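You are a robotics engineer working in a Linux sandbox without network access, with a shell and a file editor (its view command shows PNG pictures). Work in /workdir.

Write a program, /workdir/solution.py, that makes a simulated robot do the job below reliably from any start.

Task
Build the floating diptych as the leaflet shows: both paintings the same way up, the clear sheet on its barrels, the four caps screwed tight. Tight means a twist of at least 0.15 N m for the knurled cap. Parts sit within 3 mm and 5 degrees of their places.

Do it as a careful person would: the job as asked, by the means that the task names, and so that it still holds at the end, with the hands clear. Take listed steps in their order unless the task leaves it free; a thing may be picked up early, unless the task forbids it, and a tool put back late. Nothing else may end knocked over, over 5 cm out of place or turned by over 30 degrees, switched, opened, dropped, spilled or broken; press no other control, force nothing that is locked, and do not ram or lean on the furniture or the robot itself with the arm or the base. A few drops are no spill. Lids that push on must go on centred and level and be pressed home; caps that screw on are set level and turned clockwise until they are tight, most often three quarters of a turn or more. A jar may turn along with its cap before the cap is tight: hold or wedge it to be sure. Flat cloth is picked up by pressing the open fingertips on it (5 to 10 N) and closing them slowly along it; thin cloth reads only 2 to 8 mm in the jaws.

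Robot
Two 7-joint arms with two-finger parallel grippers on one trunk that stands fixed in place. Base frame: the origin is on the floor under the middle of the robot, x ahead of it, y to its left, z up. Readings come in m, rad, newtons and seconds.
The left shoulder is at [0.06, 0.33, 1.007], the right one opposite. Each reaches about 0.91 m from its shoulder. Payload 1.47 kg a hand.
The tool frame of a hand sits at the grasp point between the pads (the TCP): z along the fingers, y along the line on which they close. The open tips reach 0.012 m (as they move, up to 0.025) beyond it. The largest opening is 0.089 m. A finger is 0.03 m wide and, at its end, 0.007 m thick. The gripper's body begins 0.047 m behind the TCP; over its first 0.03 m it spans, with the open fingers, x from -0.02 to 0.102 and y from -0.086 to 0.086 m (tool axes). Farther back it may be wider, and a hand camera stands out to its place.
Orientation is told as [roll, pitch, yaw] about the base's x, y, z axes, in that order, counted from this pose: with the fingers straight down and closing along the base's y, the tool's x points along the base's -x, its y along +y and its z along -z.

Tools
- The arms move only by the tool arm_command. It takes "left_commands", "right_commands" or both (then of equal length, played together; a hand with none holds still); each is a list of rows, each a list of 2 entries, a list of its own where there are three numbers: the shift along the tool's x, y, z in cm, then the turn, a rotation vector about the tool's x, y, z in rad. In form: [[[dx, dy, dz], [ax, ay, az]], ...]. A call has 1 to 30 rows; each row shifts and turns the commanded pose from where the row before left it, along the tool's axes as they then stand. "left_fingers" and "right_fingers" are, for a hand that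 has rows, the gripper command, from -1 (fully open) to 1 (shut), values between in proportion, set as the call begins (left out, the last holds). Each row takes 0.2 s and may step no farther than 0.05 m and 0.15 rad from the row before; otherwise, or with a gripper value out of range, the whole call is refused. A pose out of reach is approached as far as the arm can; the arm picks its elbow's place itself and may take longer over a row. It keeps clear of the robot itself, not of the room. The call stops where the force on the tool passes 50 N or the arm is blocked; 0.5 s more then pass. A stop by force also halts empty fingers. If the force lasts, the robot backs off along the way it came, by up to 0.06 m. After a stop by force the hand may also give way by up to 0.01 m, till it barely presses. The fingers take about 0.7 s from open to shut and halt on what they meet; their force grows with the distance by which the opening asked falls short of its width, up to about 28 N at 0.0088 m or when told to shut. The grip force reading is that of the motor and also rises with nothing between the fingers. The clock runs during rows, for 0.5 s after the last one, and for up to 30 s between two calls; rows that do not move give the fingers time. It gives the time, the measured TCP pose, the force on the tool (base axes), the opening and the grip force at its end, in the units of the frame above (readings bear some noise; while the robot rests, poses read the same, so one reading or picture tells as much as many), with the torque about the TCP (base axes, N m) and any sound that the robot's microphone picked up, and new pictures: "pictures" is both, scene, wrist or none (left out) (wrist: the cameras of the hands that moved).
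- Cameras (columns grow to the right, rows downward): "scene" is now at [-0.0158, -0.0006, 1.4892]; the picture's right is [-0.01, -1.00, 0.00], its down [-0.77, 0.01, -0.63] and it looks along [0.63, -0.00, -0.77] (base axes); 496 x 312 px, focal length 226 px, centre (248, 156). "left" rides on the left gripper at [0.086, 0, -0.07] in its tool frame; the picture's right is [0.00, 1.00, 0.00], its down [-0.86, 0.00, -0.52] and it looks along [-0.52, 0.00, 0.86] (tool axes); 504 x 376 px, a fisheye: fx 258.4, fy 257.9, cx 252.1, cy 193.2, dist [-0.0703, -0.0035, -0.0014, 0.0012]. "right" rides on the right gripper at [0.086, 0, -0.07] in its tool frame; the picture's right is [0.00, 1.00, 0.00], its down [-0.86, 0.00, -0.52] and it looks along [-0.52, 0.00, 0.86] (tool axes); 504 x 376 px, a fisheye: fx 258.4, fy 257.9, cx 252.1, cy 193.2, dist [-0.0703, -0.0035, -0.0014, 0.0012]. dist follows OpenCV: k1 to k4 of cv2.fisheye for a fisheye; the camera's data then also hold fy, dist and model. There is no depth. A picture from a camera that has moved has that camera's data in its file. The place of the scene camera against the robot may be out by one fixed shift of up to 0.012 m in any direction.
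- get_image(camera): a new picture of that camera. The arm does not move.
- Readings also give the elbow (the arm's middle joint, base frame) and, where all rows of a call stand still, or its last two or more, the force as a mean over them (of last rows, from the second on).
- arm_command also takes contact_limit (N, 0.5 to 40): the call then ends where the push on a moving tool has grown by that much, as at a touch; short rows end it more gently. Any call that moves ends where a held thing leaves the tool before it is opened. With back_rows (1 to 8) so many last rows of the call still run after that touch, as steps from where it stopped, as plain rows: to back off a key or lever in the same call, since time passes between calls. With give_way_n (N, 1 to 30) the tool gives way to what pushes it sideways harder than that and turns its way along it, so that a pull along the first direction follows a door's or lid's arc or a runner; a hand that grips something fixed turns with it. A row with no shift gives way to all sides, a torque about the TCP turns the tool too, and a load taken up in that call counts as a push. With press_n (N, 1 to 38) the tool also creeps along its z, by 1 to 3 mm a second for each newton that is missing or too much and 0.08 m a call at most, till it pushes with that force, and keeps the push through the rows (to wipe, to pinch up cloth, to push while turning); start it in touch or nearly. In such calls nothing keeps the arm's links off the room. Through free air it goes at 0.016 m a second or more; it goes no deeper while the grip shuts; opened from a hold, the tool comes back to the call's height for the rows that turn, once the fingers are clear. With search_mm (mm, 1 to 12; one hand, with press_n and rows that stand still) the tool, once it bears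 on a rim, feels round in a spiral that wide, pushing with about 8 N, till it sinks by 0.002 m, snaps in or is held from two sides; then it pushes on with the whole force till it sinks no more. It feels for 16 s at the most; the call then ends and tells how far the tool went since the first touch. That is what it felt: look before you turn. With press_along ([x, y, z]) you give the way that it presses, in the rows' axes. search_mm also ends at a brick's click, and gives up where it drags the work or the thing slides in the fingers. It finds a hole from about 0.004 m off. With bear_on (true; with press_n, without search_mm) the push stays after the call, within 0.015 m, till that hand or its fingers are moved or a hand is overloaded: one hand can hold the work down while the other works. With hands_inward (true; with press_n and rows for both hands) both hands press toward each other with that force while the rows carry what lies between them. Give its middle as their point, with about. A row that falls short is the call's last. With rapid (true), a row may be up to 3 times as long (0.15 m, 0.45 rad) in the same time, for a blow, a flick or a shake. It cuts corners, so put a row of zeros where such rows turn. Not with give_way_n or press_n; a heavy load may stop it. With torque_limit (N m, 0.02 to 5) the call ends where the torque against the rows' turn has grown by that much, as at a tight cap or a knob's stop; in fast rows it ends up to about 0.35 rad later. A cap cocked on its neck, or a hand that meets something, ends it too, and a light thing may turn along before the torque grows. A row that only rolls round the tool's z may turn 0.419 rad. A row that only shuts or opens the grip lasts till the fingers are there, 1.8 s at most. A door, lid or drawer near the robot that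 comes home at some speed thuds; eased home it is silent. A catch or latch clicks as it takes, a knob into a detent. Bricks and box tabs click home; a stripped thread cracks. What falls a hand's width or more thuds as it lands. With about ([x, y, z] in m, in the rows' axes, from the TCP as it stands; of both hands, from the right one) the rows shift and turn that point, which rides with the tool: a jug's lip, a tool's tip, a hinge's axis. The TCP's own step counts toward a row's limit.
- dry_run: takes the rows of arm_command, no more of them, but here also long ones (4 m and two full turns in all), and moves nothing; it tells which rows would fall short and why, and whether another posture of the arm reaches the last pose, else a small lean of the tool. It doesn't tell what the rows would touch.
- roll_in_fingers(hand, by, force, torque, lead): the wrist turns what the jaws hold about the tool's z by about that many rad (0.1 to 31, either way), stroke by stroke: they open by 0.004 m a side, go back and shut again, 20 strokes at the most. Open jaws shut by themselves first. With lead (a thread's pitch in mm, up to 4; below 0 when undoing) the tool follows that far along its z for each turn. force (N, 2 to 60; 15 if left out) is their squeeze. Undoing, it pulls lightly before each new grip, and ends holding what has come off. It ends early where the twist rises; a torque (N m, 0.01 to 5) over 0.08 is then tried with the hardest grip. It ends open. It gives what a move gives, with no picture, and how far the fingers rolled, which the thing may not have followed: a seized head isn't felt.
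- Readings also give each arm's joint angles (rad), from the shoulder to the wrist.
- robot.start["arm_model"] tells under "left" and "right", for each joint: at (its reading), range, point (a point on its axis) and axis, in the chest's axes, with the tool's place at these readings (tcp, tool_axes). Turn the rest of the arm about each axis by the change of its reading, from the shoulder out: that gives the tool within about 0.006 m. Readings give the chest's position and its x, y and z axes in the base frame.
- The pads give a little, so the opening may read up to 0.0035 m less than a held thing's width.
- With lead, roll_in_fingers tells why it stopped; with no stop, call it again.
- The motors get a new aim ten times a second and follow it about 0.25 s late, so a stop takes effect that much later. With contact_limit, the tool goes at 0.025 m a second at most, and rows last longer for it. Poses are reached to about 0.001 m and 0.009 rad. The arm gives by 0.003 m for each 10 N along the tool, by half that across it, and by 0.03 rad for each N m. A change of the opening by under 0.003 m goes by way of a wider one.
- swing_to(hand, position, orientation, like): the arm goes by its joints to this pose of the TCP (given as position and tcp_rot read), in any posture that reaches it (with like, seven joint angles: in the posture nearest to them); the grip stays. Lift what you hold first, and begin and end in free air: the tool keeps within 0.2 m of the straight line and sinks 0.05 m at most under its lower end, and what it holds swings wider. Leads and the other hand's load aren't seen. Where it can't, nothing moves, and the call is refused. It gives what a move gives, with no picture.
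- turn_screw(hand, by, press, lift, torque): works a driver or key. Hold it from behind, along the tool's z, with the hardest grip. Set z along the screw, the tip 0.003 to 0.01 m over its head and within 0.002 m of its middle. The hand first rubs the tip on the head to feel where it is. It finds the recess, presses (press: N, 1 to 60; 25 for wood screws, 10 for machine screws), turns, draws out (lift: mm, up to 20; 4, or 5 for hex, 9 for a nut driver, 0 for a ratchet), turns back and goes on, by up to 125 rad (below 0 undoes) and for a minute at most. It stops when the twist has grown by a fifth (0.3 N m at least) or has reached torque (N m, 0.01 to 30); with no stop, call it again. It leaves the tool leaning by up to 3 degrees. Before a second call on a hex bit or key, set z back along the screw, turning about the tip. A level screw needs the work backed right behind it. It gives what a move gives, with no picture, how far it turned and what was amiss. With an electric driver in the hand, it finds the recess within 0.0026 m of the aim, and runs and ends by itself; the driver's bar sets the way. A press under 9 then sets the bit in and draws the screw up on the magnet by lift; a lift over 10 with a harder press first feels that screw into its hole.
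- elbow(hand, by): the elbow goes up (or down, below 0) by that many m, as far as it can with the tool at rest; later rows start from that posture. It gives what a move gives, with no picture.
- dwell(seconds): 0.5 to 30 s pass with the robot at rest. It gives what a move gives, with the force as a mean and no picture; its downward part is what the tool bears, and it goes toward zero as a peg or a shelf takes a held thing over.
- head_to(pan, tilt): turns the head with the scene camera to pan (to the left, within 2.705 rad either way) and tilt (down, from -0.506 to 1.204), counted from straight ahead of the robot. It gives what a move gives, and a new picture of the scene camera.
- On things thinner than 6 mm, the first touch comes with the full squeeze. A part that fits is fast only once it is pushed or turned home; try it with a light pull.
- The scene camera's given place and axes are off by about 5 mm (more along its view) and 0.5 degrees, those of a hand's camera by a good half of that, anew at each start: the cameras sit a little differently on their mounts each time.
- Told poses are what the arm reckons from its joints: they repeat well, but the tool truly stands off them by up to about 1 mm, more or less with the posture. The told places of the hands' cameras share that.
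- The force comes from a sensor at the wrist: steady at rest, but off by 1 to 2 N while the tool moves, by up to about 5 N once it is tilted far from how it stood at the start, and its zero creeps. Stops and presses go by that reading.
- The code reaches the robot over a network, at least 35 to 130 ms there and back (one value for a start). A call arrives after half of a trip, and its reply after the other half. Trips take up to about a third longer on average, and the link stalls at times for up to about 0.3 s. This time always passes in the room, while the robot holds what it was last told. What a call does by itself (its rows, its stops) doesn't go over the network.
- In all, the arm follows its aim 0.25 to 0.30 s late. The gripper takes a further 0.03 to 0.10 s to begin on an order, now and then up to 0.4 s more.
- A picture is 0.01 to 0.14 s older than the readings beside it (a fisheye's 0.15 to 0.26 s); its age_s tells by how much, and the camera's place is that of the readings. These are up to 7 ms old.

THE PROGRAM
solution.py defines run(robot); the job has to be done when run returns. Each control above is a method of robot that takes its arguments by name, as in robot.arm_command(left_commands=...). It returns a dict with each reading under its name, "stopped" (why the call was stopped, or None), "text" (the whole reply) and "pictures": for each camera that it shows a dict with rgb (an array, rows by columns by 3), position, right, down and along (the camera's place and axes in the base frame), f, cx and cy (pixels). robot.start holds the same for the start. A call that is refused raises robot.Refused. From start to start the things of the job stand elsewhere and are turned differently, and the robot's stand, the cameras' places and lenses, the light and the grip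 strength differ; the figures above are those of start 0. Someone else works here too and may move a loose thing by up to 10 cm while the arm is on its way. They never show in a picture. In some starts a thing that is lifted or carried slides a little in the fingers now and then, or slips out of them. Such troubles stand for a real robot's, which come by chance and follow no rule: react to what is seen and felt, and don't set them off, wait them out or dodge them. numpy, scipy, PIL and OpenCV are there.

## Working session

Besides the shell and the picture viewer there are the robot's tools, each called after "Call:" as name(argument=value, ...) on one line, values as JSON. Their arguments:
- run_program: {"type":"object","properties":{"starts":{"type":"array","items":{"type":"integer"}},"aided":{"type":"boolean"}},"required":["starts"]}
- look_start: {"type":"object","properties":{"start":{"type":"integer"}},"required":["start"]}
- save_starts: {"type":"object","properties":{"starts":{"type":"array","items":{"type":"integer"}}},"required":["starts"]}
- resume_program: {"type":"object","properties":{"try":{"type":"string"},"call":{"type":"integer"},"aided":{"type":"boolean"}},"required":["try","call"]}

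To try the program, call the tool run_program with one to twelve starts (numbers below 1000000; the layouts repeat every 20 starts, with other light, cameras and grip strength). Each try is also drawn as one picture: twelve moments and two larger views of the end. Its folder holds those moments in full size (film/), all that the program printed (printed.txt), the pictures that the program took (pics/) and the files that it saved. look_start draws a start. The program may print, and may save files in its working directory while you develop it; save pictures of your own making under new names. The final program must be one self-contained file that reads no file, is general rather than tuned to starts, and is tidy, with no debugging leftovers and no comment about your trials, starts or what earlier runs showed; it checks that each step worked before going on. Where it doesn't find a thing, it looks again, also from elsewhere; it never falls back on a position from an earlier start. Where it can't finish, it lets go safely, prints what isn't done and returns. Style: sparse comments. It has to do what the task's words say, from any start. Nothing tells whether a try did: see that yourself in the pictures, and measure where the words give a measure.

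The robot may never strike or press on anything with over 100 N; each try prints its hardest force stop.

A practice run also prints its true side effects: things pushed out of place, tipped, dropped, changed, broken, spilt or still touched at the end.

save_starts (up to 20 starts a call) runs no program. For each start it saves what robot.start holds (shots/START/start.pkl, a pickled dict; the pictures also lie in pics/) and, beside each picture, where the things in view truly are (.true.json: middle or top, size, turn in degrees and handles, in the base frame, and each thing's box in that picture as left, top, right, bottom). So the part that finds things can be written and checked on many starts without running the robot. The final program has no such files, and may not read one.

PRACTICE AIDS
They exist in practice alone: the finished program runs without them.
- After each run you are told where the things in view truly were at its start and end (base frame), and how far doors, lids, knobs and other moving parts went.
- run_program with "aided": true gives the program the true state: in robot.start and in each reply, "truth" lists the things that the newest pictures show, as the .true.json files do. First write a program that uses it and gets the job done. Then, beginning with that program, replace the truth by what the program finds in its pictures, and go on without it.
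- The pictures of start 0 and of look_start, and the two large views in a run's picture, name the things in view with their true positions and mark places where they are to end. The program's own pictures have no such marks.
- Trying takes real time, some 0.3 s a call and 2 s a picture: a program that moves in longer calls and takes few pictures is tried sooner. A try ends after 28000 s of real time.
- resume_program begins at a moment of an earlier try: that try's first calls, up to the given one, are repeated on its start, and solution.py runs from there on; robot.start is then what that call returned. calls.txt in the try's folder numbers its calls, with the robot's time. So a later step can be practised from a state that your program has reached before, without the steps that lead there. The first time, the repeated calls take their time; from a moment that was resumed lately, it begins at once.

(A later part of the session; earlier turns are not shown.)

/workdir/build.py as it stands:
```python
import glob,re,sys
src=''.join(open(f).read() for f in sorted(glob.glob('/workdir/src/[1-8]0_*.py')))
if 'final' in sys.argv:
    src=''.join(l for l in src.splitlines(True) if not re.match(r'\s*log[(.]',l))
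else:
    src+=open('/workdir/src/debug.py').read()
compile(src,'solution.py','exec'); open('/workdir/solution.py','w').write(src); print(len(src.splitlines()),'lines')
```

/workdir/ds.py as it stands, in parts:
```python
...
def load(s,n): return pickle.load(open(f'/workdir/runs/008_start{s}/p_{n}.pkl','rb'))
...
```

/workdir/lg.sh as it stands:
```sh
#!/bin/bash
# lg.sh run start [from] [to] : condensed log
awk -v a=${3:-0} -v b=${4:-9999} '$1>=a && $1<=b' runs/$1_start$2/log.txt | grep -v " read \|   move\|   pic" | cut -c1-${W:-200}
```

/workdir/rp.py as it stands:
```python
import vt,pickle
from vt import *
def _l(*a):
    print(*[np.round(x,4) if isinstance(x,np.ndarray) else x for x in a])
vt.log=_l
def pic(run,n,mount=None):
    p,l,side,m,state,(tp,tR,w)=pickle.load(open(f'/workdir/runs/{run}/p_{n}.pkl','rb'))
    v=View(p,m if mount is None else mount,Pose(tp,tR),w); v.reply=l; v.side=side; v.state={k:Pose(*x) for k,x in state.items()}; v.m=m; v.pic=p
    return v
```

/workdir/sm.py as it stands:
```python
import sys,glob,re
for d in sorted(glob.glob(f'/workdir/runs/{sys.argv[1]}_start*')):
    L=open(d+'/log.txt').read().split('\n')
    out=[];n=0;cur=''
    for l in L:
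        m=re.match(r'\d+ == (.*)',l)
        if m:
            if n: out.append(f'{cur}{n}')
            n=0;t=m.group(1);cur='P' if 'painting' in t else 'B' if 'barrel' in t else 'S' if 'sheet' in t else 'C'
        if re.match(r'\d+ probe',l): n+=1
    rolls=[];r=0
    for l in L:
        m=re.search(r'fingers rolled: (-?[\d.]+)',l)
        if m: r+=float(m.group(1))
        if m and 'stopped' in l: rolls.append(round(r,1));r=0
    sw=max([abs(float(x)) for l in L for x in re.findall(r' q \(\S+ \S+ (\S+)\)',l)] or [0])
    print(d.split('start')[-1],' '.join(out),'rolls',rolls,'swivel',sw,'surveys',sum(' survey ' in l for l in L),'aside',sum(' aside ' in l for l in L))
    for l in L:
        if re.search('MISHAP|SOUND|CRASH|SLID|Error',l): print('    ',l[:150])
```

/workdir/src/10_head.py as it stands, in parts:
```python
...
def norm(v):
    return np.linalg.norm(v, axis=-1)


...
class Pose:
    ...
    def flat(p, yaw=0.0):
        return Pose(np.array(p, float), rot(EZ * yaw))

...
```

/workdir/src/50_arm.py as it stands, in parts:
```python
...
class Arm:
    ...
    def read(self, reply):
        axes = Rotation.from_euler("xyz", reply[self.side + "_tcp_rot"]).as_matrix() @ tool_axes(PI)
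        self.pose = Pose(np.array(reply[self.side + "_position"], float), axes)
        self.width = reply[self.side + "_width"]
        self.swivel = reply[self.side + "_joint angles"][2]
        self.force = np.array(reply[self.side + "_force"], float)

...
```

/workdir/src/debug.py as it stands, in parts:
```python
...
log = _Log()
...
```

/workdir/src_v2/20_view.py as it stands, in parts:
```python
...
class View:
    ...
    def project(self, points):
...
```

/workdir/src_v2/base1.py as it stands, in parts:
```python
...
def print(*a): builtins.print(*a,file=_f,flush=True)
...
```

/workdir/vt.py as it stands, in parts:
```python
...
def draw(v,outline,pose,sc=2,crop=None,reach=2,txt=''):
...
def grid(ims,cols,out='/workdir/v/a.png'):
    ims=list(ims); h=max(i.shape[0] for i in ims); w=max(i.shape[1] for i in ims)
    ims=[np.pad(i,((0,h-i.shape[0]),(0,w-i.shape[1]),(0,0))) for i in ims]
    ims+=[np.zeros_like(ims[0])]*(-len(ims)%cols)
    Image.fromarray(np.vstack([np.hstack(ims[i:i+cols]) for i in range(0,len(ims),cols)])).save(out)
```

Call:
run_program(starts=[58,42,44,46,60,63,59,52])

```text
start 58: the program ran to its end; ended at 884 s after 361 calls; force stops 0; side effects: none; picture: runs/011_start58/film.png
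truly, at the start (base frame, m): summer painting middle [0.381, 0.039, 0.756], turned 98.0 degrees; evening painting middle [0.596, -0.098, 0.756], turned 0.0 degrees; clear cover sheet middle [0.525, 0.42, 0.796], turned -90.0 degrees; spacer barrel middle [0.584, -0.202, 0.76], turned -61.0 degrees; spacer barrel middle [0.668, -0.302, 0.76], turned 3.0 degrees; spacer barrel middle [0.648, -0.17, 0.76], turned 73.0 degrees; spacer barrel middle [0.438, -0.231, 0.76], turned 114.0 degrees; knurled cap middle [0.605, -0.301, 0.756], turned 35.0 degrees; knurled cap middle [0.354, -0.096, 0.756], turned -170.0 degrees; knurled cap middle [0.518, -0.294, 0.756], turned 143.0 degrees; knurled cap middle [0.45, -0.306, 0.756], turned 12.0 degrees; blue work board middle [0.505, 0.12, 0.767], turned -90.0 degrees; walnut plaque middle [0.535, 0.12, 0.774], turned -90.0 degrees; diptych leaflet middle [0.793, 0.132, 0.873], turned -89.0 degrees
truly, at the end (base frame, m): summer painting middle [0.535, 0.158, 0.77], turned -90.0 degrees; evening painting middle [0.535, 0.083, 0.77], turned -90.0 degrees; clear cover sheet middle [0.534, 0.12, 0.791], turned -90.0 degrees; spacer barrel middle [0.474, 0.031, 0.778], turned -18.0 degrees; spacer barrel middle [0.475, 0.211, 0.778], turned 92.0 degrees; spacer barrel middle [0.594, 0.03, 0.778], turned 102.0 degrees; spacer barrel middle [0.595, 0.21, 0.778], turned 128.0 degrees; knurled cap middle [0.475, 0.211, 0.8], turned 62.0 degrees; knurled cap middle [0.474, 0.031, 0.8], turned -160.0 degrees; knurled cap middle [0.594, 0.03, 0.8], turned 154.0 degrees; knurled cap middle [0.595, 0.21, 0.8], turned 61.0 degrees
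The diptych is built.

start 42: the program ran to its end; ended at 1806 s after 1120 calls; force stops 0; side effects: none; picture: runs/011_start42/film.png
truly, at the start (base frame, m): summer painting middle [0.474, -0.213, 0.756], turned -5.0 degrees; evening painting middle [0.751, -0.274, 0.753], turned -151.0 degrees; clear cover sheet middle [0.575, 0.32, 0.796], turned -90.0 degrees; spacer barrel middle [0.396, -0.326, 0.76], turned 96.0 degrees; spacer barrel middle [0.416, 0.001, 0.76], turned -155.0 degrees; spacer barrel middle [0.473, -0.046, 0.76], turned 137.0 degrees; spacer barrel middle [0.504, -0.358, 0.76], turned 64.0 degrees; knurled cap middle [0.665, -0.178, 0.756], turned -40.0 degrees; knurled cap middle [0.665, -0.416, 0.756], turned 62.0 degrees; knurled cap middle [0.672, -0.284, 0.756], turned 84.0 degrees; knurled cap middle [0.541, -0.401, 0.756], turned 145.0 degrees; blue work board middle [0.555, 0.02, 0.767], turned -90.0 degrees; walnut plaque middle [0.585, 0.02, 0.774], turned -90.0 degrees; diptych leaflet middle [0.868, 0.071, 0.873], turned -86.0 degrees
truly, at the end (base frame, m): summer painting middle [0.585, 0.048, 0.773], turned -92.0 degrees; evening painting middle [0.751, -0.274, 0.753], turned -151.0 degrees; clear cover sheet middle [0.575, 0.32, 0.796], turned -90.0 degrees; spacer barrel middle [0.396, -0.326, 0.76], turned 96.0 degrees; spacer barrel middle [0.416, 0.001, 0.76], turned -155.0 degrees; spacer barrel middle [0.473, -0.046, 0.76], turned 137.0 degrees; spacer barrel middle [0.504, -0.358, 0.76], turned 64.0 degrees; knurled cap middle [0.665, -0.178, 0.756], turned -40.0 degrees; knurled cap middle [0.665, -0.416, 0.756], turned 62.0 degrees; knurled cap middle [0.672, -0.284, 0.756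], turned 84.0 degrees; knurled cap middle [0.541, -0.401, 0.756], turned 145.0 degrees
Not finished, stopped at setting the summer painting: the summer can't be made out.

start 44: the program ran to its end; ended at 952 s after 430 calls; force stops 0; side effects: none; picture: runs/011_start44/film.png
truly, at the start (base frame, m): summer painting middle [0.353, -0.216, 0.756], turned 70.0 degrees; evening painting middle [0.691, -0.273, 0.753], turned 19.0 degrees; clear cover sheet middle [0.525, 0.32, 0.796], turned -90.0 degrees; spacer barrel middle [0.654, -0.171, 0.76], turned 18.0 degrees; spacer barrel middle [0.541, -0.203, 0.76], turned 144.0 degrees; spacer barrel middle [0.648, -0.415, 0.76], turned -41.0 degrees; spacer barrel middle [0.528, -0.313, 0.76], turned -106.0 degrees; knurled cap middle [0.368, -0.305, 0.756], turned -127.0 degrees; knurled cap middle [0.556, -0.259, 0.756], turned -157.0 degrees; knurled cap middle [0.564, -0.377, 0.756], turned -79.0 degrees; knurled cap middle [0.596, -0.133, 0.756], turned 128.0 degrees; blue work board middle [0.505, 0.02, 0.767], turned -90.0 degrees; walnut plaque middle [0.535, 0.02, 0.774], turned -90.0 degrees; diptych leaflet middle [0.814, 0.054, 0.873], turned -87.0 degrees
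truly, at the end (base frame, m): summer painting middle [0.535, 0.058, 0.77], turned -91.0 degrees; evening painting middle [0.534, -0.016, 0.77], turned -91.0 degrees; clear cover sheet middle [0.534, 0.022, 0.791], turned -92.0 degrees; spacer barrel middle [0.473, -0.067, 0.778], turned -28.0 degrees; spacer barrel middle [0.593, -0.069, 0.778], turned 159.0 degrees; spacer barrel middle [0.596, 0.111, 0.778], turned -12.0 degrees; spacer barrel middle [0.476, 0.113, 0.778], turned -62.0 degrees; knurled cap middle [0.473, -0.068, 0.8], turned -92.0 degrees; knurled cap middle [0.596, 0.11, 0.8], turned -116.0 degrees; knurled cap middle [0.593, -0.07, 0.8], turned -54.0 degrees; knurled cap middle [0.476, 0.112, 0.8], turned 92.0 degrees
The diptych is built.

start 46: the program ran to its end; ended at 901 s after 365 calls; force stops 0; side effects: none; picture: runs/011_start46/film.png
truly, at the start (base frame, m): summer painting middle [0.536, -0.207, 0.756], turned 83.0 degrees; evening painting middle [0.309, 0.095, 0.756], turned 86.0 degrees; clear cover sheet middle [0.475, 0.42, 0.796], turned -90.0 degrees; spacer barrel middle [0.591, -0.051, 0.76], turned -117.0 degrees; spacer barrel middle [0.613, -0.212, 0.76], turned -163.0 degrees; spacer barrel middle [0.292, -0.194, 0.76], turned -94.0 degrees; spacer barrel middle [0.701, -0.126, 0.751], turned 179.0 degrees; knurled cap middle [0.377, 0.023, 0.756], turned 96.0 degrees; knurled cap middle [0.385, -0.378, 0.747], turned 178.0 degrees; knurled cap middle [0.329, -0.156, 0.756], turned -179.0 degrees; knurled cap middle [0.323, -0.273, 0.756], turned -91.0 degrees; walnut plaque middle [0.485, 0.12, 0.774], turned -90.0 degrees; blue work board middle [0.455, 0.12, 0.767], turned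 -90.0 degrees; diptych leaflet middle [0.769, 0.128, 0.873], turned -86.0 degrees
truly, at the end (base frame, m): summer painting middle [0.483, 0.157, 0.77], turned -91.0 degrees; evening painting middle [0.482, 0.083, 0.77], turned -91.0 degrees; clear cover sheet middle [0.484, 0.12, 0.791], turned -91.0 degrees; spacer barrel middle [0.545, 0.209, 0.778], turned -90.0 degrees; spacer barrel middle [0.541, 0.03, 0.778], turned -151.0 degrees; spacer barrel middle [0.426, 0.211, 0.778], turned -124.0 degrees; spacer barrel middle [0.421, 0.031, 0.778], turned -48.0 degrees; knurled cap middle [0.542, 0.029, 0.8], turned 108.0 degrees; knurled cap middle [0.422, 0.031, 0.8], turned -143.0 degrees; knurled cap middle [0.545, 0.209, 0.8], turned 165.0 degrees; knurled cap middle [0.425, 0.211, 0.8], turned -80.0 degrees
The diptych is built.

start 60: the program ran to its end; ended at 634 s after 484 calls; force stops 0; side effects: none; picture: runs/011_start60/film.png
truly, at the start (base frame, m): summer painting middle [0.487, 0.153, 0.756], turned -51.0 degrees; evening painting middle [0.675, -0.17, 0.756], turned -90.0 degrees; clear cover sheet middle [0.625, 0.32, 0.796], turned -90.0 degrees; spacer barrel middle [0.713, -0.491, 0.751], turned 164.0 degrees; spacer barrel middle [0.463, -0.055, 0.76], turned 145.0 degrees; spacer barrel middle [0.794, -0.33, 0.749], turned 93.0 degrees; spacer barrel middle [0.696, -0.325, 0.76], turned -179.0 degrees; knurled cap middle [0.497, -0.113, 0.756], turned -62.0 degrees; knurled cap middle [0.433, -0.22, 0.753], turned -61.0 degrees; knurled cap middle [0.497, -0.464, 0.747], turned 152.0 degrees; knurled cap middle [0.777, -0.256, 0.753], turned -141.0 degrees; blue work board middle [0.605, 0.02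, 0.767], turned -90.0 degrees; walnut plaque middle [0.635, 0.02, 0.774], turned -90.0 degrees
truly, at the end (base frame, m): summer painting middle [0.636, 0.058, 0.77], turned -90.0 degrees; evening painting middle [0.636, -0.017, 0.77], turned -90.0 degrees; clear cover sheet middle [0.625, 0.32, 0.796], turned -90.0 degrees; spacer barrel middle [0.695, 0.111, 0.778], turned -137.0 degrees; spacer barrel middle [0.575, 0.11, 0.778], turned 83.0 degrees; spacer barrel middle [0.484, 0.018, 0.758], turned 130.0 degrees; knurled cap middle [0.497, -0.113, 0.756], turned -62.0 degrees; knurled cap middle [0.433, -0.22, 0.753], turned -61.0 degrees; knurled cap middle [0.497, -0.464, 0.747], turned 152.0 degrees
Not finished, stopped at setting a barrel: the barrel can't be made out.

start 63: the program ran to its end; ended at 890 s after 557 calls; force stops 0; side effects: none; picture: runs/011_start63/film.png
truly, at the start (base frame, m): summer painting middle [0.406, -0.201, 0.756], turned 139.0 degrees; evening painting middle [0.334, -0.008, 0.756], turned -131.0 degrees; clear cover sheet middle [0.475, 0.32, 0.796], turned -90.0 degrees; spacer barrel middle [0.439, -0.437, 0.749], turned -170.0 degrees; spacer barrel middle [0.295, -0.331, 0.76], turned -171.0 degrees; spacer barrel middle [0.301, -0.133, 0.76], turned -118.0 degrees; spacer barrel middle [0.526, -0.286, 0.76], turned 137.0 degrees; knurled cap middle [0.557, -0.226, 0.756], turned -15.0 degrees; knurled cap middle [0.282, -0.175, 0.752], turned -165.0 degrees; knurled cap middle [0.338, -0.427, 0.753], turned -76.0 degrees; knurled cap middle [0.309, -0.282, 0.756], turned 46.0 degrees; walnut plaque middle [0.485, 0.02, 0.774], turned -90.0 degrees; blue work board middle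 [0.455, 0.02, 0.767], turned -90.0 degrees; diptych leaflet middle [0.74, 0.144, 0.873], turned -93.0 degrees
truly, at the end (base frame, m): summer painting middle [0.486, 0.057, 0.77], turned -90.0 degrees; evening painting middle [0.485, -0.017, 0.77], turned -90.0 degrees; clear cover sheet middle [0.475, 0.32, 0.796], turned -90.0 degrees; spacer barrel middle [0.335, -0.016, 0.758], turned -41.0 degrees; spacer barrel middle [0.426, 0.11, 0.778], turned -111.0 degrees; spacer barrel middle [0.545, -0.069, 0.778], turned -132.0 degrees; spacer barrel middle [0.545, 0.11, 0.778], turned 167.0 degrees; knurled cap middle [0.557, -0.226, 0.756], turned -15.0 degrees; knurled cap middle [0.282, -0.175, 0.752], turned -165.0 degrees; knurled cap middle [0.338, -0.427, 0.753], turned -76.0 degrees; knurled cap middle [0.309, -0.282, 0.756], turned 46.0 degrees
Not finished, stopped at setting a barrel: the barrel can't be brought into a good grip.

start 59: the program ran to its end; ended at 794 s after 531 calls; force stops 0; side effects: none; picture: runs/011_start59/film.png
truly, at the start (base frame, m): summer painting middle [0.422, -0.11, 0.756], turned 113.0 degrees; evening painting middle [0.662, -0.18, 0.756], turned -122.0 degrees; clear cover sheet middle [0.575, 0.32, 0.796], turned -90.0 degrees; spacer barrel middle [0.455, 0.017, 0.76], turned -37.0 degrees; spacer barrel middle [0.688, -0.342, 0.76], turned 175.0 degrees; spacer barrel middle [0.689, 0.031, 0.76], turned -79.0 degrees; spacer barrel middle [0.361, -0.173, 0.749], turned -96.0 degrees; knurled cap middle [0.771, -0.293, 0.747], turned -27.0 degrees; knurled cap middle [0.384, -0.229, 0.753], turned 87.0 degrees; knurled cap middle [0.57, -0.289, 0.756], turned 32.0 degrees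; knurled cap middle [0.552, -0.427, 0.753], turned 25.0 degrees; blue work board middle [0.555, 0.02, 0.767], turned -90.0 degrees; walnut plaque middle [0.585, 0.02, 0.774], turned -90.0 degrees
truly, at the end (base frame, m): summer painting middle [0.585, 0.056, 0.77], turned -90.0 degrees; evening painting middle [0.585, -0.018, 0.77], turned -90.0 degrees; clear cover sheet middle [0.575, 0.32, 0.796], turned -90.0 degrees; spacer barrel middle [0.645, 0.11, 0.778], turned -69.0 degrees; spacer barrel middle [0.525, 0.11, 0.778], turned -33.0 degrees; spacer barrel middle [0.434, -0.016, 0.758], turned 131.0 degrees; knurled cap middle [0.384, -0.229, 0.753], turned 87.0 degrees; knurled cap middle [0.57, -0.289, 0.756], turned 32.0 degrees; knurled cap middle [0.552, -0.427, 0.753], turned 25.0 degrees
Not finished, stopped at setting a barrel: the barrel can't be brought into a good grip.

start 52: the program ran to its end; ended at 890 s after 471 calls; force stops 0; side effects: none; picture: runs/011_start52/film.png
truly, at the start (base frame, m): summer painting middle [0.436, -0.06, 0.756], turned 104.0 degrees; evening painting middle [0.393, 0.052, 0.756], turned -165.0 degrees; clear cover sheet middle [0.575, 0.42, 0.796], turned -90.0 degrees; spacer barrel middle [0.414, -0.362, 0.751], turned -40.0 degrees; spacer barrel middle [0.534, -0.332, 0.749], turned -1.0 degrees; spacer barrel middle [0.625, -0.317, 0.76], turned 59.0 degrees; spacer barrel middle [0.635, -0.197, 0.76], turned -56.0 degrees; knurled cap middle [0.513, -0.148, 0.756], turned 111.0 degrees; knurled cap middle [0.673, -0.31, 0.756], turned -171.0 degrees; knurled cap middle [0.593, -0.201, 0.756], turned 97.0 degrees; knurled cap middle [0.364, -0.128, 0.747], turned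 -19.0 degrees; walnut plaque middle [0.585, 0.12, 0.774], turned -90.0 degrees; blue work board middle [0.555, 0.12, 0.767], turned -90.0 degrees
truly, at the end (base frame, m): summer painting middle [0.584, 0.157, 0.77], turned -90.0 degrees; evening painting middle [0.584, 0.083, 0.77], turned -89.0 degrees; clear cover sheet middle [0.575, 0.42, 0.796], turned -90.0 degrees; spacer barrel middle [0.645, 0.03, 0.778], turned -9.0 degrees; spacer barrel middle [0.534, -0.332, 0.749], turned -1.0 degrees; spacer barrel middle [0.645, 0.21, 0.778], turned 126.0 degrees; spacer barrel middle [0.524, 0.21, 0.778], turned -11.0 degrees; knurled cap middle [0.513, -0.148, 0.756], turned 111.0 degrees; knurled cap middle [0.593, -0.201, 0.756], turned 97.0 degrees; knurled cap middle [0.364, -0.128, 0.747], turned -19.0 degrees
Not finished, stopped at setting a barrel: the barrel can't be made out.
```

```bash
cd /workdir; python sm.py 011 | awk '!s[$2 $3 $4 $5 $6 $7 $8 $9 $10]++ || /rolls/' | cut -c1-170; grep -h TWIST runs/011_*/log.txt | cut -c1-260; W=170 ./lg.sh 011 42 34 130 | head -60
```

```text
299 TWIST ((0.012 0.09) (0.024 0.07) (0.036 0.1) (0.05 0.09) (0.061 0.08) (0.073 0.06) (0.086 0.09) (0.098 0.11) (0.108 0.11) (0.12 0.1) (0.131 0.07) (0.15 0.07) (0.157 0.1) (0.167 0.12))
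341 TWIST ((0.007 0.12) (0.016 0.1) (0.028 0.1) (0.041 0.04) (0.051 0.09) (0.07 0.04) (0.077 0.04) (0.088 0.11) (0.105 0.11) (0.112 0.06) (0.126 0.16) (0.133 0.06) (0.146 0.06) (0.161 0.16))
383 TWIST ((0.005 0.22) (0.017 0.12) (0.031 0.12) (0.038 0.18) (0.052 0.21) (0.066 0.14) (0.082 0.09) (0.087 0.06) (0.101 0.09) (0.116 0.08) (0.126 0.09) (0.141 0.14) (0.15 0.07) (0.166 0.13))
425 TWIST ((0.009 0.14) (0.027 -0.07) (0.034 0.08) (0.046 0) (0.06 0.09) (0.074 0) (0.082 -0.05) (0.096 0.05) (0.105 -0.01) (0.124 0.1) (0.135 0.09) (0.142 -0.02) (0.154 0.1) (0.17 0.02))
217 TWIST ((0.004 0.12) (0.02 0.13) (0.032 0.19) (0.039 0.19) (0.055 0.12) (0.07 0.18) (0.075 0.13) (0.091 0.06) (0.105 0.17) (0.112 0.15) (0.128 0.1) (0.135 0.19) (0.149 0.15) (0.163 0.2))
276 TWIST ((0.005 0.16) (0.019 0.16) (0.031 0.17) (0.038 0.18) (0.052 0.08) (0.066 0.16) (0.08 0.11) (0.087 0.14) (0.101 0.16) (0.115 0.08) (0.129 0.13) (0.136 0.13) (0.151 0.16) (0.165 0.2))
318 TWIST ((0.006 0.18) (0.018 0.19) (0.032 0.13) (0.046 0.19) (0.053 0.16) (0.067 0.15) (0.081 0.15) (0.088 0.17) (0.103 0.13) (0.118 0.08) (0.126 0.11) (0.14 0.15) (0.151 0.15) (0.165 0.15))
360 TWIST ((0.009 0.03) (0.025 0.09) (0.034 0.11) (0.049 -0.09) (0.06 0.08) (0.069 0.03) (0.084 0.04) (0.096 0.07) (0.109 0.07) (0.119 0.06) (0.127 0.06) (0.143 0.11) (0.15 0.19) (0.165 0.12))
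240 TWIST ((0.003 0.08) (0.016 0.24) (0.03 0.2) (0.043 0.15) (0.056 0.17) (0.063 0.18) (0.077 0.18) (0.089 0.25) (0.101 0.15) (0.113 0.13) (0.126 0.19) (0.138 0.25) (0.15 0.28))
272 TWIST ((0.004 0.21) (0.015 0.2) (0.029 0.29))
314 TWIST ((0.004 0.26) (0.016 0.21) (0.028 0.14) (0.041 0.19) (0.052 0.23) (0.067 0.23) (0.079 0.09) (0.093 0.13) (0.105 0.1) (0.119 0.19) (0.133 0.17) (0.14 0.06) (0.154 0.08) (0.168 0.07))
356 TWIST ((0.005 0.14) (0.019 0.05) (0.033 0.12) (0.04 0.19) (0.056 0.12) (0.07 0.21) (0.077 0.13) (0.094 -0.03) (0.103 0.18) (0.12 0.13) (0.127 0.14) (0.143 0.03) (0.152 0.14) (0.169 0.02))
45 calibrate right [0.5844 0.0207 0.7719] [0.5844 0.0209 0.7660] [-1.2595 0.1808 -0.0695] 0.96 [2.5 -2.7 1.2 1.2 -8.4 10.2]
45 == setting the summer painting
60 board [0.5551 0.0205 0.7480] 0 0.86 leaflet [0.7747 0.0651 0.7390] 0.078 0.91 [-0.0136 0.0041 0.0000]
60 survey ((summer [0.4737 -0.2136 0.7555] 0.29) (evening [0.5798 0.2533 0.7555] 0) (barrel [0.4727 -0.0465 0.7590] 0.44) (barrel [0.5038 -0.3579 0.7590] 0.44) (barrel [0
60 plan summer [0.4737 -0.2136 0.7555] right 0.11 True lean/twist ([-0.0000 0.0000 0.0000] 1.216)
63 examine summer ((1.03 0 1 123) (1 0 1 123)) 0.7 [0.4736 -0.2122 0.7555] 1.49
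67 grip rest [-0.1125 0.1497 -0.0001] 0.96 82
69 MISHAP setting the summer painting stopped in row 18 (right hand): the held thing left the tool; the commanded pose is now the measured one
69 aside summer [0.5552 -0.1895 0.7555] False ([0.0012 -0.0055 0.0000] -0.0004638)
74 == setting the summer painting
74 plan summer [0.5553 -0.1893 0.7555] right 0.07 True lean/twist ([0.0000 -0.0000 0.0000] 1.586e-05)
92 survey ((summer [0.5687 0.0281 0.7735] 0.1) (evening [0.7509 -0.2740 0.7513] 0.27) (barrel [0.5040 -0.3585 0.7590] 0.43) (barrel [0.4734 -0.0460 0.7590] 0.42) (barrel 
92 plan summer [0.5687 0.0281 0.7735] right 0.36 True lean/twist ([-0.0000 -0.0000 0.0000] -2.256)
95 examine summer ((0.49 0 0.46 56) (0.44 0.02 0.44 54)) 0.35 [0.5664 0.0276 0.7735] -1.62
119 survey ((summer [0.5664 0.0256 0.7735] 0.04) (evening [0.7519 -0.2751 0.7540] 0.1) (barrel [0.3962 -0.3266 0.7590] 0.44) (barrel [0.4731 -0.0460 0.7590] 0.43) (barrel
119 plan summer [0.5664 0.0256 0.7735] right 0.38 True lean/twist ([0.0000 -0.0000 0.0000] -2.228)
123 examine summer ((0.48 0 0.45 55) (0.43 0.08 0.43 53)) 0.34 [0.5662 0.0282 0.7735] -1.62Traceback (most recent call last):
  File "/workdir/sm.py", line 16, in <module>
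    sw=max([abs(float(x)) for l in L for x in re.findall(r' q \(\S+ \S+ (\S+)\)',l)] or [0])
                ~~~~~^^^
ValueError: could not convert string to float: '0.14))'
```

```bash
cd /workdir && sed -i 's/ q \\(\\S+ \\S+ (\\S+)\\)/ q \\(\\S+ \\S+ ([-\\d.]+)\\)/' sm.py && python sm.py 011 | awk '!s[$2 $3 $4 $5 $6 $7 $8 $9 $10]++ || /rolls/' | cut -c1-170; awk '$1>=66 && $1<=70' runs/011_start42/log.txt | cut -c1-250; grep -B3 "examine summer" runs/011_start42/log.txt | grep pic | head -4; grep -n "roll " runs/011_start58/log.txt | head -2
```

```text
42  rolls [] swivel 2.4 surveys 62 aside 1
     69 MISHAP setting the summer painting stopped in row 18 (right hand): the held thing left the tool; the commanded pose is now the measured one
     301 MISHAP setting the summer painting the summer can't be made out
     451 MISHAP setting the summer painting no summer is to be seen that a hand can get at
44 P1 P1 B2 B2 B2 B2 S24 S2 C1 C1 C1 C1 rolls [19.4, 18.9, 18.9, 23.3] swivel 0.63 surveys 2 aside 0
     217 MISHAP laying the sheet the sheet won't go over the studs
46 P1 P3 B1 B1 B3 B2 S1 C1 C6 C1 C1 rolls [19.1, 19.5, 19.4, 22.7] swivel 0.7 surveys 1 aside 1
     227 MISHAP setting a cap the cap can't be made out in the fingers
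52 P3 P4 B1 B1 B2 rolls [] swivel 2.13 surveys 15 aside 0
     174 MISHAP setting a barrel the barrel can't be made out
     389 MISHAP setting a barrel the fingers met something on the way down
58 P1 P1 B2 B21 B1 B1 S1 C1 C1 C1 C1 rolls [19.0, 19.1, 19.1, 19.0] swivel 0.69 surveys 1 aside 0
     40 MISHAP calibrating the right camera the plaque was not felt where it was seen
59 P1 P2 B3 B2 B1 rolls [] swivel 0.69 surveys 1 aside 32
     193 MISHAP setting a barrel the barrel can't be brought into a good grip
60 P1 P2 B2 B5 B4 rolls [] swivel 0.7 surveys 1 aside 7
63 P1 P1 B1 B1 B1 rolls [] swivel 0.84 surveys 11 aside 18
     22 MISHAP calibrating the left camera the plaque was not felt where it was seen
66    move ((r [0.4732 -0.2122 0.7762] (0.1 0 -0.1) 0 (0.1 -0.2 0.3) 0.0559 q (0.26 0.22 0.02)))  106.1 
67    pic 18 right
67 grip rest [-0.1125 0.1497 -0.0001] 0.96 82
68    move ((r [0.4724 -0.2118 0.8459] (-0.8 0.4 -0.4) 2 (0.3 -0.1 -0.3) 0.0559 q (0.25 0.05 0.03)))  107.2 
69    move ((r [0.5827 0.0593 0.8489] (-1.5 1.2 0.7) 11 (0 -0.1 0.2) 0.0481 q (0.7 0.74 -0.09)))  111.3 stopped in row 18 (right hand): the held thing left the tool; the comm
69 MISHAP setting the summer painting stopped in row 18 (right hand): the held thing left the tool; the commanded pose is now the measured one
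69 aside summer [0.5552 -0.1895 0.7555] False ([0.0012 -0.0055 0.0000] -0.0004638)
70    move ((r [0.5545 -0.1901 0.8455] (-0.4 -0.6 -0.7) 4 (-0.1 -0.1 0.1) 0.0481 q (0.39 0.3 -0.12)))  113.7 
63    pic 17 right
95    pic 25 right
123    pic 33 right
141    pic 39 right
353:222 roll left [0.5947 0.2098 0.8235] 417 (fingers rolled: 14.992 strokes: 6)
354:223 roll left [0.5947 0.2094 0.8236] 449.4 (fingers rolled: 4.049 strokes: 4 stopped: the twist at the wrist rose to the torque asked for)
```

```bash
cd /workdir && for s in 63 52; do echo "## $s"; W=190 ./lg.sh 011 $s | awk '/setting a barrel/{n++} n>=4' | grep -v survey | head -22; done
```

```text
## 63
141 == setting a barrel
141 plan barrel [0.5616 0.1376 0.7599] left 2.6 True lean/twist ([-0.3897 0.2250 0.0000] -1.926)
174 plan barrel [0.4245 0.3868 0.7599] right 6.66 True lean/twist ([0.3175 -0.3189 0.0000] -0.3673)
177 plan barrel [0.5410 0.2006 0.7599] right 5.31 True lean/twist ([0.1500 -0.0004 0.0000] 0.7696)
179 examine barrel ((0.23 0 0.17 7)) 0.31 [0.5489 0.2050 0.7599] 0
179 plan barrel [0.4436 0.0492 0.7889] right 0.32 True lean/twist ([-0.0000 -0.1500 0.0000] -0.8304)
181 examine barrel ((0.31 0 0.26 10) (0.31 0 0.26 10)) 0.21 [0.4494 0.0611 0.7889] -0
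181 plan barrel [0.4019 0.2007 0.7599] right 4.96 True lean/twist ([0.0000 -0.0000 0.0000] 0.3115)
183 examine barrel ((0.26 0 0.2 8)) 0.29 [0.3932 0.2012 0.7599] -0
193 plan barrel [0.3062 -0.1759 0.7599] right 0.09 True lean/twist ([-0.0000 -0.1500 0.0000] -0.6352)
195 examine barrel ((0.3 0 0.25 10)) 0.18 [0.2948 -0.1647 0.7599] -0
205 plan barrel [0.4457 -0.0457 0.7800] right 0.91 True lean/twist ([0.1299 -0.0750 0.0000] 0.445)
207 examine barrel ((0.48 0 0.42 17)) 0.31 [0.4496 -0.0542 0.7779] 0
224 plan barrel [0.4500 -0.4381 0.7509] right 0.09 True lean/twist ([0.0000 -0.0000 0.0000] -1.301)
227 examine barrel ((0.23 0 0.17 7)) 0.32 [0.4409 -0.4381 0.7509] 0
237 MISHAP setting a barrel the barrel can't be made out
237 == setting a barrel
237 plan barrel [0.2331 -0.1537 0.7509] right 0.04 True lean/twist ([0.0000 -0.0000 0.0000] -0.5331)
239 examine barrel ((0.32 0 0.28 11)) 0.27 [0.2268 -0.1448 0.7509] -0
239 plan barrel [0.4477 0.0513 0.7874] right 1.22 False lean/twist ([0.0000 0.0000 -0.0000] 0.8744)
241 examine barrel ((0.5 0 0.46 11) (0.5 0 0.46 11)) 0.56 [0.4505 0.0569 0.7874] -1.58
241 plan barrel [0.4423 -0.0792 0.7764] right 4.89 False lean/twist ([-0.2975 0.0389 0.0000] 0.7443)
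## 52
128 == setting a barrel
138 plan barrel [0.5913 -0.1980 0.7599] right 0.02 False lean/twist ([-0.1961 0.2270 0.0000] 0.4119)
140 examine barrel ((0.47 0 0.42 10)) 0.42 [0.5896 -0.2038 0.7599] 1.15
140 plan barrel [0.5455 -0.3320 0.7524] right 0.15 True lean/twist ([0.1500 0.0000 -0.0000] 1.651)
142 examine barrel ((0.41 0 0.35 14)) 0.52 [0.5364 -0.3315 0.7524] -0
142 plan barrel [0.6544 0.0213 0.7779] right 5.23 False lean/twist ([0.0070 -0.2999 0.0000] 2.57)
144 examine barrel ((0.06 0 0 0)) 0.35 [0.6494 0.0313 0.7779] 0.02
144 plan barrel [0.5361 -0.3316 0.7509] right 0.08 False lean/twist ([0.2998 -0.0110 0.0000] -1.441)
147 examine barrel ((0.25 0.04 0.25 6)) 0.53 [0.5379 -0.3199 0.7505] 1.52
147 plan barrel [0.5942 -0.2019 0.7599] right 0.07 False lean/twist ([0.1978 0.2255 -0.0000] -0.8489)
149 examine barrel ((0.43 0 0.38 9)) 0.53 [0.5879 -0.1962 0.7599] -0.24
149 plan barrel [0.5923 -0.1990 0.7599] right 0.04 False lean/twist ([-0.2464 0.1711 0.0000] 0.6379)
151 examine barrel ((0.43 0 0.38 9)) 0.37 [0.5900 -0.2051 0.7599] 1.27
168 plan barrel [0.6382 0.3097 0.7614] left 6.34 True lean/twist ([0.0000 0.0000 -0.0000] -1.275)
171 examine barrel ((0.26 0 0.2 8)) 0.18 [0.6488 0.3218 0.7614] -0
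171 plan barrel [0.6291 0.3527 0.7614] left 6.88 True lean/twist ([-0.0000 -0.0000 0.0000] -0.3021)
174 examine barrel ((0.18 0 0.12 5)) 0.25 [0.6366 0.3586 0.7614] -0
174 MISHAP setting a barrel the barrel can't be made out
174 == setting a barrel
174 plan barrel [0.5230 0.4882 0.7614] left 6.87 True lean/twist ([0.0000 0.0000 -0.0000] -0.3295)
177 plan barrel [0.6181 0.3294 0.7614] left 6.86 True lean/twist ([0.0000 -0.0000 0.0000] 0.263)
180 examine barrel ((0.28 0 0.23 9)) 0.46 [0.6211 0.3253 0.7614] -0
```

```bash
cd /workdir && awk '$1>=219 && $1<=222' runs/011_start58/log.txt | cut -c1-200; sed -n '219,224p' runs/011_start58/calls.txt; cat > solution.py <<'E'
import numpy as np
def run(robot):
    def show(tag):
        r=robot.arm_command(left_commands=[[[0,0,0],[0,0,0]]],pictures="both")
        t=r.get("truth") or []
        t=t if isinstance(t,list) else t.get("things",t)
        out=[]
        for x in t:
            s=str(x)
            if "cap" in s[:60] and abs(x["middle"][1]-0.21)<0.02 or "sheet" in s[:60] or "painting" in s[:60]: out.append((x.get("name")[:7],np.round(x["middle"],4).tolist(),x.get("turn",x.get("turn_deg"))))
        if tag=="start": print(str(t)[:600])
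        print(tag,out,r["left_position"],flush=True)
    show("start")
    for k,tq in enumerate((0.1,0.1,0.15,0.22,0.22,0.3,0.4,0.55,0.8)):
        r=robot.roll_in_fingers(hand="left",by=15,force=20,torque=tq,lead=0.8)
        print(tq,[l for l in r["text"].split("\n") if any(w in l for w in ("rolled","stopped","sound","strokes","heard"))])
        show("  ")
E
```

```text
219    pic 58 left
219 plaque [0.1709 -0.1826 0.0001] 0.0023 0.99 131
219 cap [1.3 0.9 -0.0] 0.65 26
220    move ((l [0.5962 0.2099 0.8415] (1.3 0.5 0.1) 3 (0.3 -0.1 -0.2) 0.042 q (-0.08 0.43 0.33)))  364.6 
221    move ((l [0.5941 0.2087 0.8253] (-0.8 -0.7 -0.1) 7 (0.4 -0.2 -0.2) 0.0416 q (-0.07 0.45 0.32))) {'contact_limit': 5} 366.4 
222 roll left [0.5947 0.2098 0.8235] 417 (fingers rolled: 14.992 strokes: 6)
219 363.5 s get_image
220 364.6 s arm_command
221 366.4 s arm_command
222 417.0 s roll_in_fingers
223 449.4 s roll_in_fingers
224 450.4 s dwell
```

Call:
resume_program(try="runs/011_start58", call=221, aided=true)

```text
start 58: the program crashed; ended at 367 s after 1 calls; force stops 0; side effects: none; picture: runs/012_start58/film.png
truly, at the start (base frame, m): summer painting middle [0.381, 0.039, 0.756], turned 98.0 degrees; evening painting middle [0.596, -0.098, 0.756], turned 0.0 degrees; clear cover sheet middle [0.525, 0.42, 0.796], turned -90.0 degrees; spacer barrel middle [0.584, -0.202, 0.76], turned -61.0 degrees; spacer barrel middle [0.668, -0.302, 0.76], turned 3.0 degrees; spacer barrel middle [0.648, -0.17, 0.76], turned 73.0 degrees; spacer barrel middle [0.438, -0.231, 0.76], turned 114.0 degrees; knurled cap middle [0.605, -0.301, 0.756], turned 35.0 degrees; knurled cap middle [0.354, -0.096, 0.756], turned -170.0 degrees; knurled cap middle [0.518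, -0.294, 0.756], turned 143.0 degrees; knurled cap middle [0.45, -0.306, 0.756], turned 12.0 degrees; blue work board middle [0.505, 0.12, 0.767], turned -90.0 degrees; walnut plaque middle [0.535, 0.12, 0.774], turned -90.0 degrees; diptych leaflet middle [0.793, 0.132, 0.873], turned -89.0 degrees
truly, at the end (base frame, m): summer painting middle [0.535, 0.157, 0.77], turned -90.0 degrees; evening painting middle [0.535, 0.083, 0.77], turned -90.0 degrees; clear cover sheet middle [0.535, 0.119, 0.791], turned -90.0 degrees; spacer barrel middle [0.475, 0.031, 0.778], turned -18.0 degrees; spacer barrel middle [0.476, 0.21, 0.778], turned 92.0 degrees; spacer barrel middle [0.594, 0.029, 0.778], turned 102.0 degrees; spacer barrel middle [0.595, 0.21, 0.778], turned 128.0 degrees; knurled cap middle [0.605, -0.301, 0.756], turned 35.0 degrees; knurled cap middle [0.354, -0.096, 0.756], turned -170.0 degrees; knurled cap middle [0.518, -0.294, 0.756], turned 143.0 degrees; knurled cap middle [0.595, 0.21, 0.803], turned 84.0 degrees; walnut plaque middle [0.535, 0.12, 0.774], turned -90.0 degrees; blue work board middle [0.505, 0.12, 0.767], turned -90.0 degrees; diptych leaflet middle [0.793, 0.132, 0.873], turned -89.0 degrees
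Traceback (most recent call last):
  File "solution.py", line 13, in run
    show("start")
    ~~~~^^^^^^^^^
  File "solution.py", line 10, in show
    if "cap" in s[:60] and abs(x["middle"][1]-0.21)<0.02 or "sheet" in s[:60] or "painting" in s[:60]: out.append((x.get("name")[:7],np.round(x["middle"],4).tolist(),x.get("turn",x.get("turn_deg"))))
                                                                                                                                              ~^^^^^^^^^^
KeyError: 'middle'
```

```bash
cd /workdir && python -c "
import json,glob
t=json.load(open(sorted(glob.glob('shots/18/pics/*scene.true.json'))[0])); print(str(t)[:700])"; sed -i 's/            if "cap" in s.*/            c=[v for k,v in x.items() if "middle" in k or "top" in k][0]\n            if "cap" in s[:60] and abs(c[1]-0.21)<0.02 or "sheet" in s[:60]: out.append((np.round(c,4).tolist(),[v for k,v in x.items() if "turn" in k]))/; /if tag=="start"/d' solution.py; cat solution.py | sed -n 8,14p
```

```text
{'time_s': 0.0, 'things': [{'name': 'summer painting', 'centre': [0.381, 0.039, 0.756], 'size': [0.056, 0.09, 0.015], 'yaw': 98.0, 'tilt': 0, 'foot_top_z': [0.749, 0.764], 'box': [237, 166, 251, 187]}, {'name': 'evening painting', 'centre': [0.596, -0.098, 0.756], 'size': [0.056, 0.09, 0.015], 'yaw': 0.0, 'tilt': 0, 'foot_top_z': [0.749, 0.764], 'box': [265, 134, 284, 145]}, {'name': 'clear cover sheet', 'centre': [0.525, 0.42, 0.796], 'size': [0.22, 0.16, 0.004], 'yaw': -90.0, 'tilt': 0, 'foot_top_z': [0.794, 0.798], 'box': [133, 128, 191, 157]}, {'name': 'spacer barrel', 'centre': [0.584, -0.202, 0.76], 'size': [0.019, 0.018, 0.022], 'yaw': -61.0, 'tilt': 0, 'foot_top_z': [0.749, 0.771]}, 
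        for x in t:
            s=str(x)
            c=[v for k,v in x.items() if "middle" in k or "top" in k][0]
            if "cap" in s[:60] and abs(c[1]-0.21)<0.02 or "sheet" in s[:60]: out.append((np.round(c,4).tolist(),[v for k,v in x.items() if "turn" in k]))
        print(tag,out,r["left_position"],flush=True)
    show("start")
    for k,tq in enumerate((0.1,0.1,0.15,0.22,0.22,0.3,0.4,0.55,0.8)):
```

Call:
resume_program(try="runs/011_start58", call=221, aided=true)

```text
start 58: the program ran to its end; ended at 694 s after 19 calls; force stops 0; side effects: none; picture: runs/013_start58/film.png
truly, at the start (base frame, m): summer painting middle [0.381, 0.039, 0.756], turned 98.0 degrees; evening painting middle [0.596, -0.098, 0.756], turned 0.0 degrees; clear cover sheet middle [0.525, 0.42, 0.796], turned -90.0 degrees; spacer barrel middle [0.584, -0.202, 0.76], turned -61.0 degrees; spacer barrel middle [0.668, -0.302, 0.76], turned 3.0 degrees; spacer barrel middle [0.648, -0.17, 0.76], turned 73.0 degrees; spacer barrel middle [0.438, -0.231, 0.76], turned 114.0 degrees; knurled cap middle [0.605, -0.301, 0.756], turned 35.0 degrees; knurled cap middle [0.354, -0.096, 0.756], turned -170.0 degrees; knurled cap middle [0.518, -0.294, 0.756], turned 143.0 degrees; knurled cap middle [0.45, -0.306, 0.756], turned 12.0 degrees; blue work board middle [0.505, 0.12, 0.767], turned -90.0 degrees; walnut plaque middle [0.535, 0.12, 0.774], turned -90.0 degrees; diptych leaflet middle [0.793, 0.132, 0.873], turned -89.0 degrees
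truly, at the end (base frame, m): summer painting middle [0.526, 0.179, 0.77], turned -109.0 degrees; evening painting middle [0.501, 0.109, 0.77], turned -109.0 degrees; clear cover sheet middle [0.513, 0.144, 0.791], turned -110.0 degrees; spacer barrel middle [0.427, 0.079, 0.778], turned -36.0 degrees; spacer barrel middle [0.488, 0.25, 0.778], turned 73.0 degrees; spacer barrel middle [0.539, 0.039, 0.778], turned 83.0 degrees; spacer barrel middle [0.6, 0.209, 0.778], turned 109.0 degrees; knurled cap middle [0.605, -0.301, 0.756], turned 35.0 degrees; knurled cap middle [0.354, -0.096, 0.756], turned -170.0 degrees; knurled cap middle [0.518, -0.294, 0.756], turned 143.0 degrees; knurled cap middle [0.6, 0.209, 0.8], turned 34.0 degrees; walnut plaque middle [0.513, 0.144, 0.774], turned -109.0 degrees; blue work board middle [0.505, 0.12, 0.767], turned -90.0 degrees; diptych leaflet middle [0.793, 0.132, 0.873], turned -89.0 degrees
start [([0.789, 0.793], [])] [0.5943, 0.209, 0.8256]
0.1 ['fingers rolled: 14.992', 'strokes: 6']
   [([0.789, 0.793], [])] [0.5949, 0.2106, 0.8232]
0.1 ['fingers rolled: 3.124', 'strokes: 3', 'stopped: the twist at the wrist rose to the torque asked for']
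   [([0.789, 0.793], [])] [0.5937, 0.21, 0.823]
0.15 ['fingers rolled: 0.017', 'strokes: 2', 'stopped: the twist at the wrist rose to the torque asked for']
   [([0.789, 0.793], [])] [0.5937, 0.2101, 0.823]
0.22 ['fingers rolled: 0.017', 'strokes: 2', 'stopped: the twist at the wrist rose to the torque asked for']
   [([0.789, 0.793], [])] [0.5939, 0.2102, 0.823]
0.22 ['fingers rolled: 0.017', 'strokes: 2', 'stopped: the twist at the wrist rose to the torque asked for']
   [([0.789, 0.793], [])] [0.5941, 0.2103, 0.823]
0.3 ['fingers rolled: 6.109', 'strokes: 5', 'stopped: the twist at the wrist rose to the torque asked for']
   [([0.789, 0.793], [])] [0.5954, 0.2099, 0.8242]
0.4 ['fingers rolled: 14.992', 'strokes: 7']
   [([0.789, 0.793], [])] [0.5985, 0.2083, 0.8253]
0.55 ['fingers rolled: 7.156', 'strokes: 5', 'stopped: it turns too hard, or the strokes slip, at about 0.38 N m']
   [([0.789, 0.793], [])] [0.6017, 0.2069, 0.8253]
0.8 ['fingers rolled: 4.852', 'strokes: 6', 'stopped: it turns too hard, or the strokes slip, at about 0.55 N m']
   [([0.789, 0.793], [])] [0.6001, 0.2069, 0.8254]
```

```bash
cd /workdir && python build.py; awk '$1>=128 && $1<=160' runs/011_start59/log.txt | grep -v " read " | cut -c1-175 | tail -42
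```

```text
1712 lines
131    move ((r [0.6890 0.0303 0.7821] (-0.6 0.1 -1.2) 3 (0 0.3 0.4) 0.0335 q (0.52 1.04 0.05))) {'contact_limit': 5} 204.9 
132    move ((r [0.6889 0.0303 0.7820] (-0.1 0 -0.1) 0 (-0.1 0.3 0.3) 0.0183 q (0.52 1.04 0.05)))  206.7 
133    pic 34 right
133 grip rest [-0.4269 0.6229 0.0002] 1 29
134    move ((r [0.6888 0.0301 0.8533] (-0.1 -0.2 1.3) 3 (0.1 0 0.5) 0.0183 q (0.52 0.95 0.05)))  207.9 
135    move ((r [0.5252 0.1108 0.8577] (-0.2 0.4 -0.3) 6 (0.3 0.1 0) 0.0183 q (0.53 0.6 0.28)))  210.2 
136    pic 35 right
136 grip air [-0.0598 -0.0474 0.0881] 1 29 | [0.4920 -0.0491 -0.0855] [0.0000 -0.0369 0.0000] 1 29
136 plaque [-0.0079 -0.7503 0.0017] -0.0016 0.96 90
136 stud [-0.7332 0.6863 0.0000] 1 33
137    move ((r [0.5254 0.1095 0.8379] (0.6 -0.5 -0.1) 4 (0.2 0.3 0) 0.0183 q (0.54 0.62 0.27))) {'contact_limit': 4} 211.7 
138    move ((r [0.5251 0.1101 0.7999] (0.3 0.1 2.9) 4 (0.1 0.2 0.7) 0.0183 q (0.55 0.69 0.25))) {'contact_limit': 4.0} 214.8 stopped in row 12 (right hand): TOUCH; the comman
138 probe [0.0000 0.0000] [0.2617 0.0616 -0.1167]
139    move ((r [0.5251 0.1101 0.8000] (0 0 0.1) 0 (0.1 -0.1 0.2) 0.0267 q (0.55 0.69 0.25)))  216.4 
140    move ((r [0.5239 0.1100 0.8464] (-1.2 -0.1 0.2) 2 (0.2 0 0) 0.0267 q (0.53 0.61 0.27)))  217.8 
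141    pic 36 right
141 plaque [0.0909 -0.3347 0.0010] 0.0002 0.97 85
141 seated? barrel [-0.2138 1.2892 0.0000] [-0.0000 0.0000 0.0000] 1 24
141 == setting a barrel
141 plan barrel [0.3657 -0.1850 0.7509] right 0.52 True lean/twist ([0.0750 0.1299 -0.0000] -0.8819)
143    move ((r [0.3665 -0.1855 0.8461] (0.8 -0.4 -0.2) 4 (0.1 0.3 0.3) 0.0335 q (0.26 -0.17 0.12)))  222.4 
144    pic 37 right
144 examine barrel ((0.36 0 0.33 13)) 0.53 [0.3696 -0.1807 0.7509] -0
144 plan barrel [0.3559 -0.1745 0.7494] right 0.27 False lean/twist ([-0.0859 -0.2874 0.0000] 2.16)
146    move ((r [0.3523 -0.1754 0.8487] (0.4 0 0.2) 2 (0.4 0.1 0.5) 0.0357 q (0.54 -0.35 -0.01)))  230 
147    move ((r [0.3463 -0.1713 0.8468] (-0.2 0.4 -0.8) 5 (0.1 -0.3 0.3) 0.0357 q (0.63 -0.38 -0.05)))  233.6 
148    pic 38 right
148 examine barrel ((0.76 0 0.71 17)) 0.55 [0.3602 -0.1730 0.7494] -0.12
149    move ((r [0.3559 -0.1722 0.7976] (0.5 0.2 -0) 5 (0.2 0 0.4) 0.0357 q (0.52 -0.17 -0.06)))  235 
150    move ((r [0.3549 -0.1723 0.7722] (-0.5 0.1 0.6) 7 (0.5 -0.1 0.1) 0.0357 q (0.44 -0.04 -0.03))) {'contact_limit': 5} 237.4 
151    move ((r [0.3550 -0.1723 0.7722] (0.1 0 0) 0 (0.4 -0.1 0.4) 0.0189 q (0.44 -0.04 -0.03)))  239 
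152    move ((r [0.3545 -0.1734 0.8514] (-0.5 -1.1 0.2) 10 (0.3 -0.1 -0.1) 0.0189 q (0.62 -0.4 -0.09)))  240 
152 aside barrel [0.4361 -0.0149 0.7584] False ([-0.1952 0.2330 0.0000] 0)
153    move ((r [0.4397 -0.0110 0.8507] (-0.2 0.8 -0.5) 7 (-0.1 0.2 0) 0.0189 q (0.75 0.45 -0.05)))  244.9 
154    move ((r [0.4400 -0.0120 0.8037] (0.1 -0.2 0.5) 3 (0.3 0.3 0.4) 0.0189 q (0.74 0.52 -0.05)))  246.1 
155    move ((r [0.4393 -0.0113 0.7811] (-0.6 0.5 7.9) 3 (0.5 0 0.9) 0.0189 q (0.74 0.56 -0.04))) {'contact_limit': 3} 248.6 stopped in row 10 (right hand): TOUCH; the command
156    move ((r [0.4393 -0.0112 0.7811] (0 0.1 0) 0 (0.2 0.1 0.6) 0.036 q (0.74 0.56 -0.04)))  250.2 
157    move ((r [0.4398 -0.0115 0.8471] (0.5 -0.3 0.1) 6 (0 -0.2 0.1) 0.036 q (0.73 0.46 -0.04)))  251.6 
157 plan barrel [0.4356 -0.0145 0.7584] right 0.04 False lean/twist ([-0.1922 0.2304 0.0000] -0.003072)
159    move ((r [0.4397 -0.0115 0.8479] (0.4 -0.1 0.3) 3 (0.2 0 0.3) 0.036 q (0.73 0.45 -0.04)))  253.6 
160    pic 39 right
160 examine barrel ((0.58 0 0.54 13)) 0.56 [0.4352 -0.0155 0.7584] -2.47
```

```bash
cd /workdir && cat > t25.py <<'E'
from rp import *
import glob
T={52:(0.534,-0.332,0.7495),63:(0.439,-0.437,0.7495),59:(0.361,-0.173,0.7495),60:(0.794,-0.33,0.7495)}
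ims=[]
for s,p in T.items():
    p=np.array(p); got=[]
    L=open(f'runs/011_start{s}/log.txt').read().split('\n')
    N=0
    for l in L:
        if ' aside barrel' in l: break
        if '   pic' in l: N=int(l.split()[2])
    for n in range(12,min(N+1,70)):
        v=pic(f'011_start{s}',n); uv=v.project(p); d=norm(v.eye.p-p)
        if 20<uv[0]<480 and 20<uv[1]<350 and v.clear[int(uv[1]),int(uv[0])] and d<0.36: got.append((d,n))
    got.sort(); sel=got[:3]+got[len(got)//2:len(got)//2+1]+got[-2:]
    for d,n in sel:
        v=pic(f'011_start{s}',n); v.image=255*(v.image/255)**0.8
        ims.append(draw(v,None,Pose.flat(p),4,30,txt=f'{s} #{n} d{d:.2f}'))
    ims+=[np.zeros_like(ims[0])]*(-len(ims)%6)
grid(ims,6)
E
python t25.py
```

```text
(no output)
```

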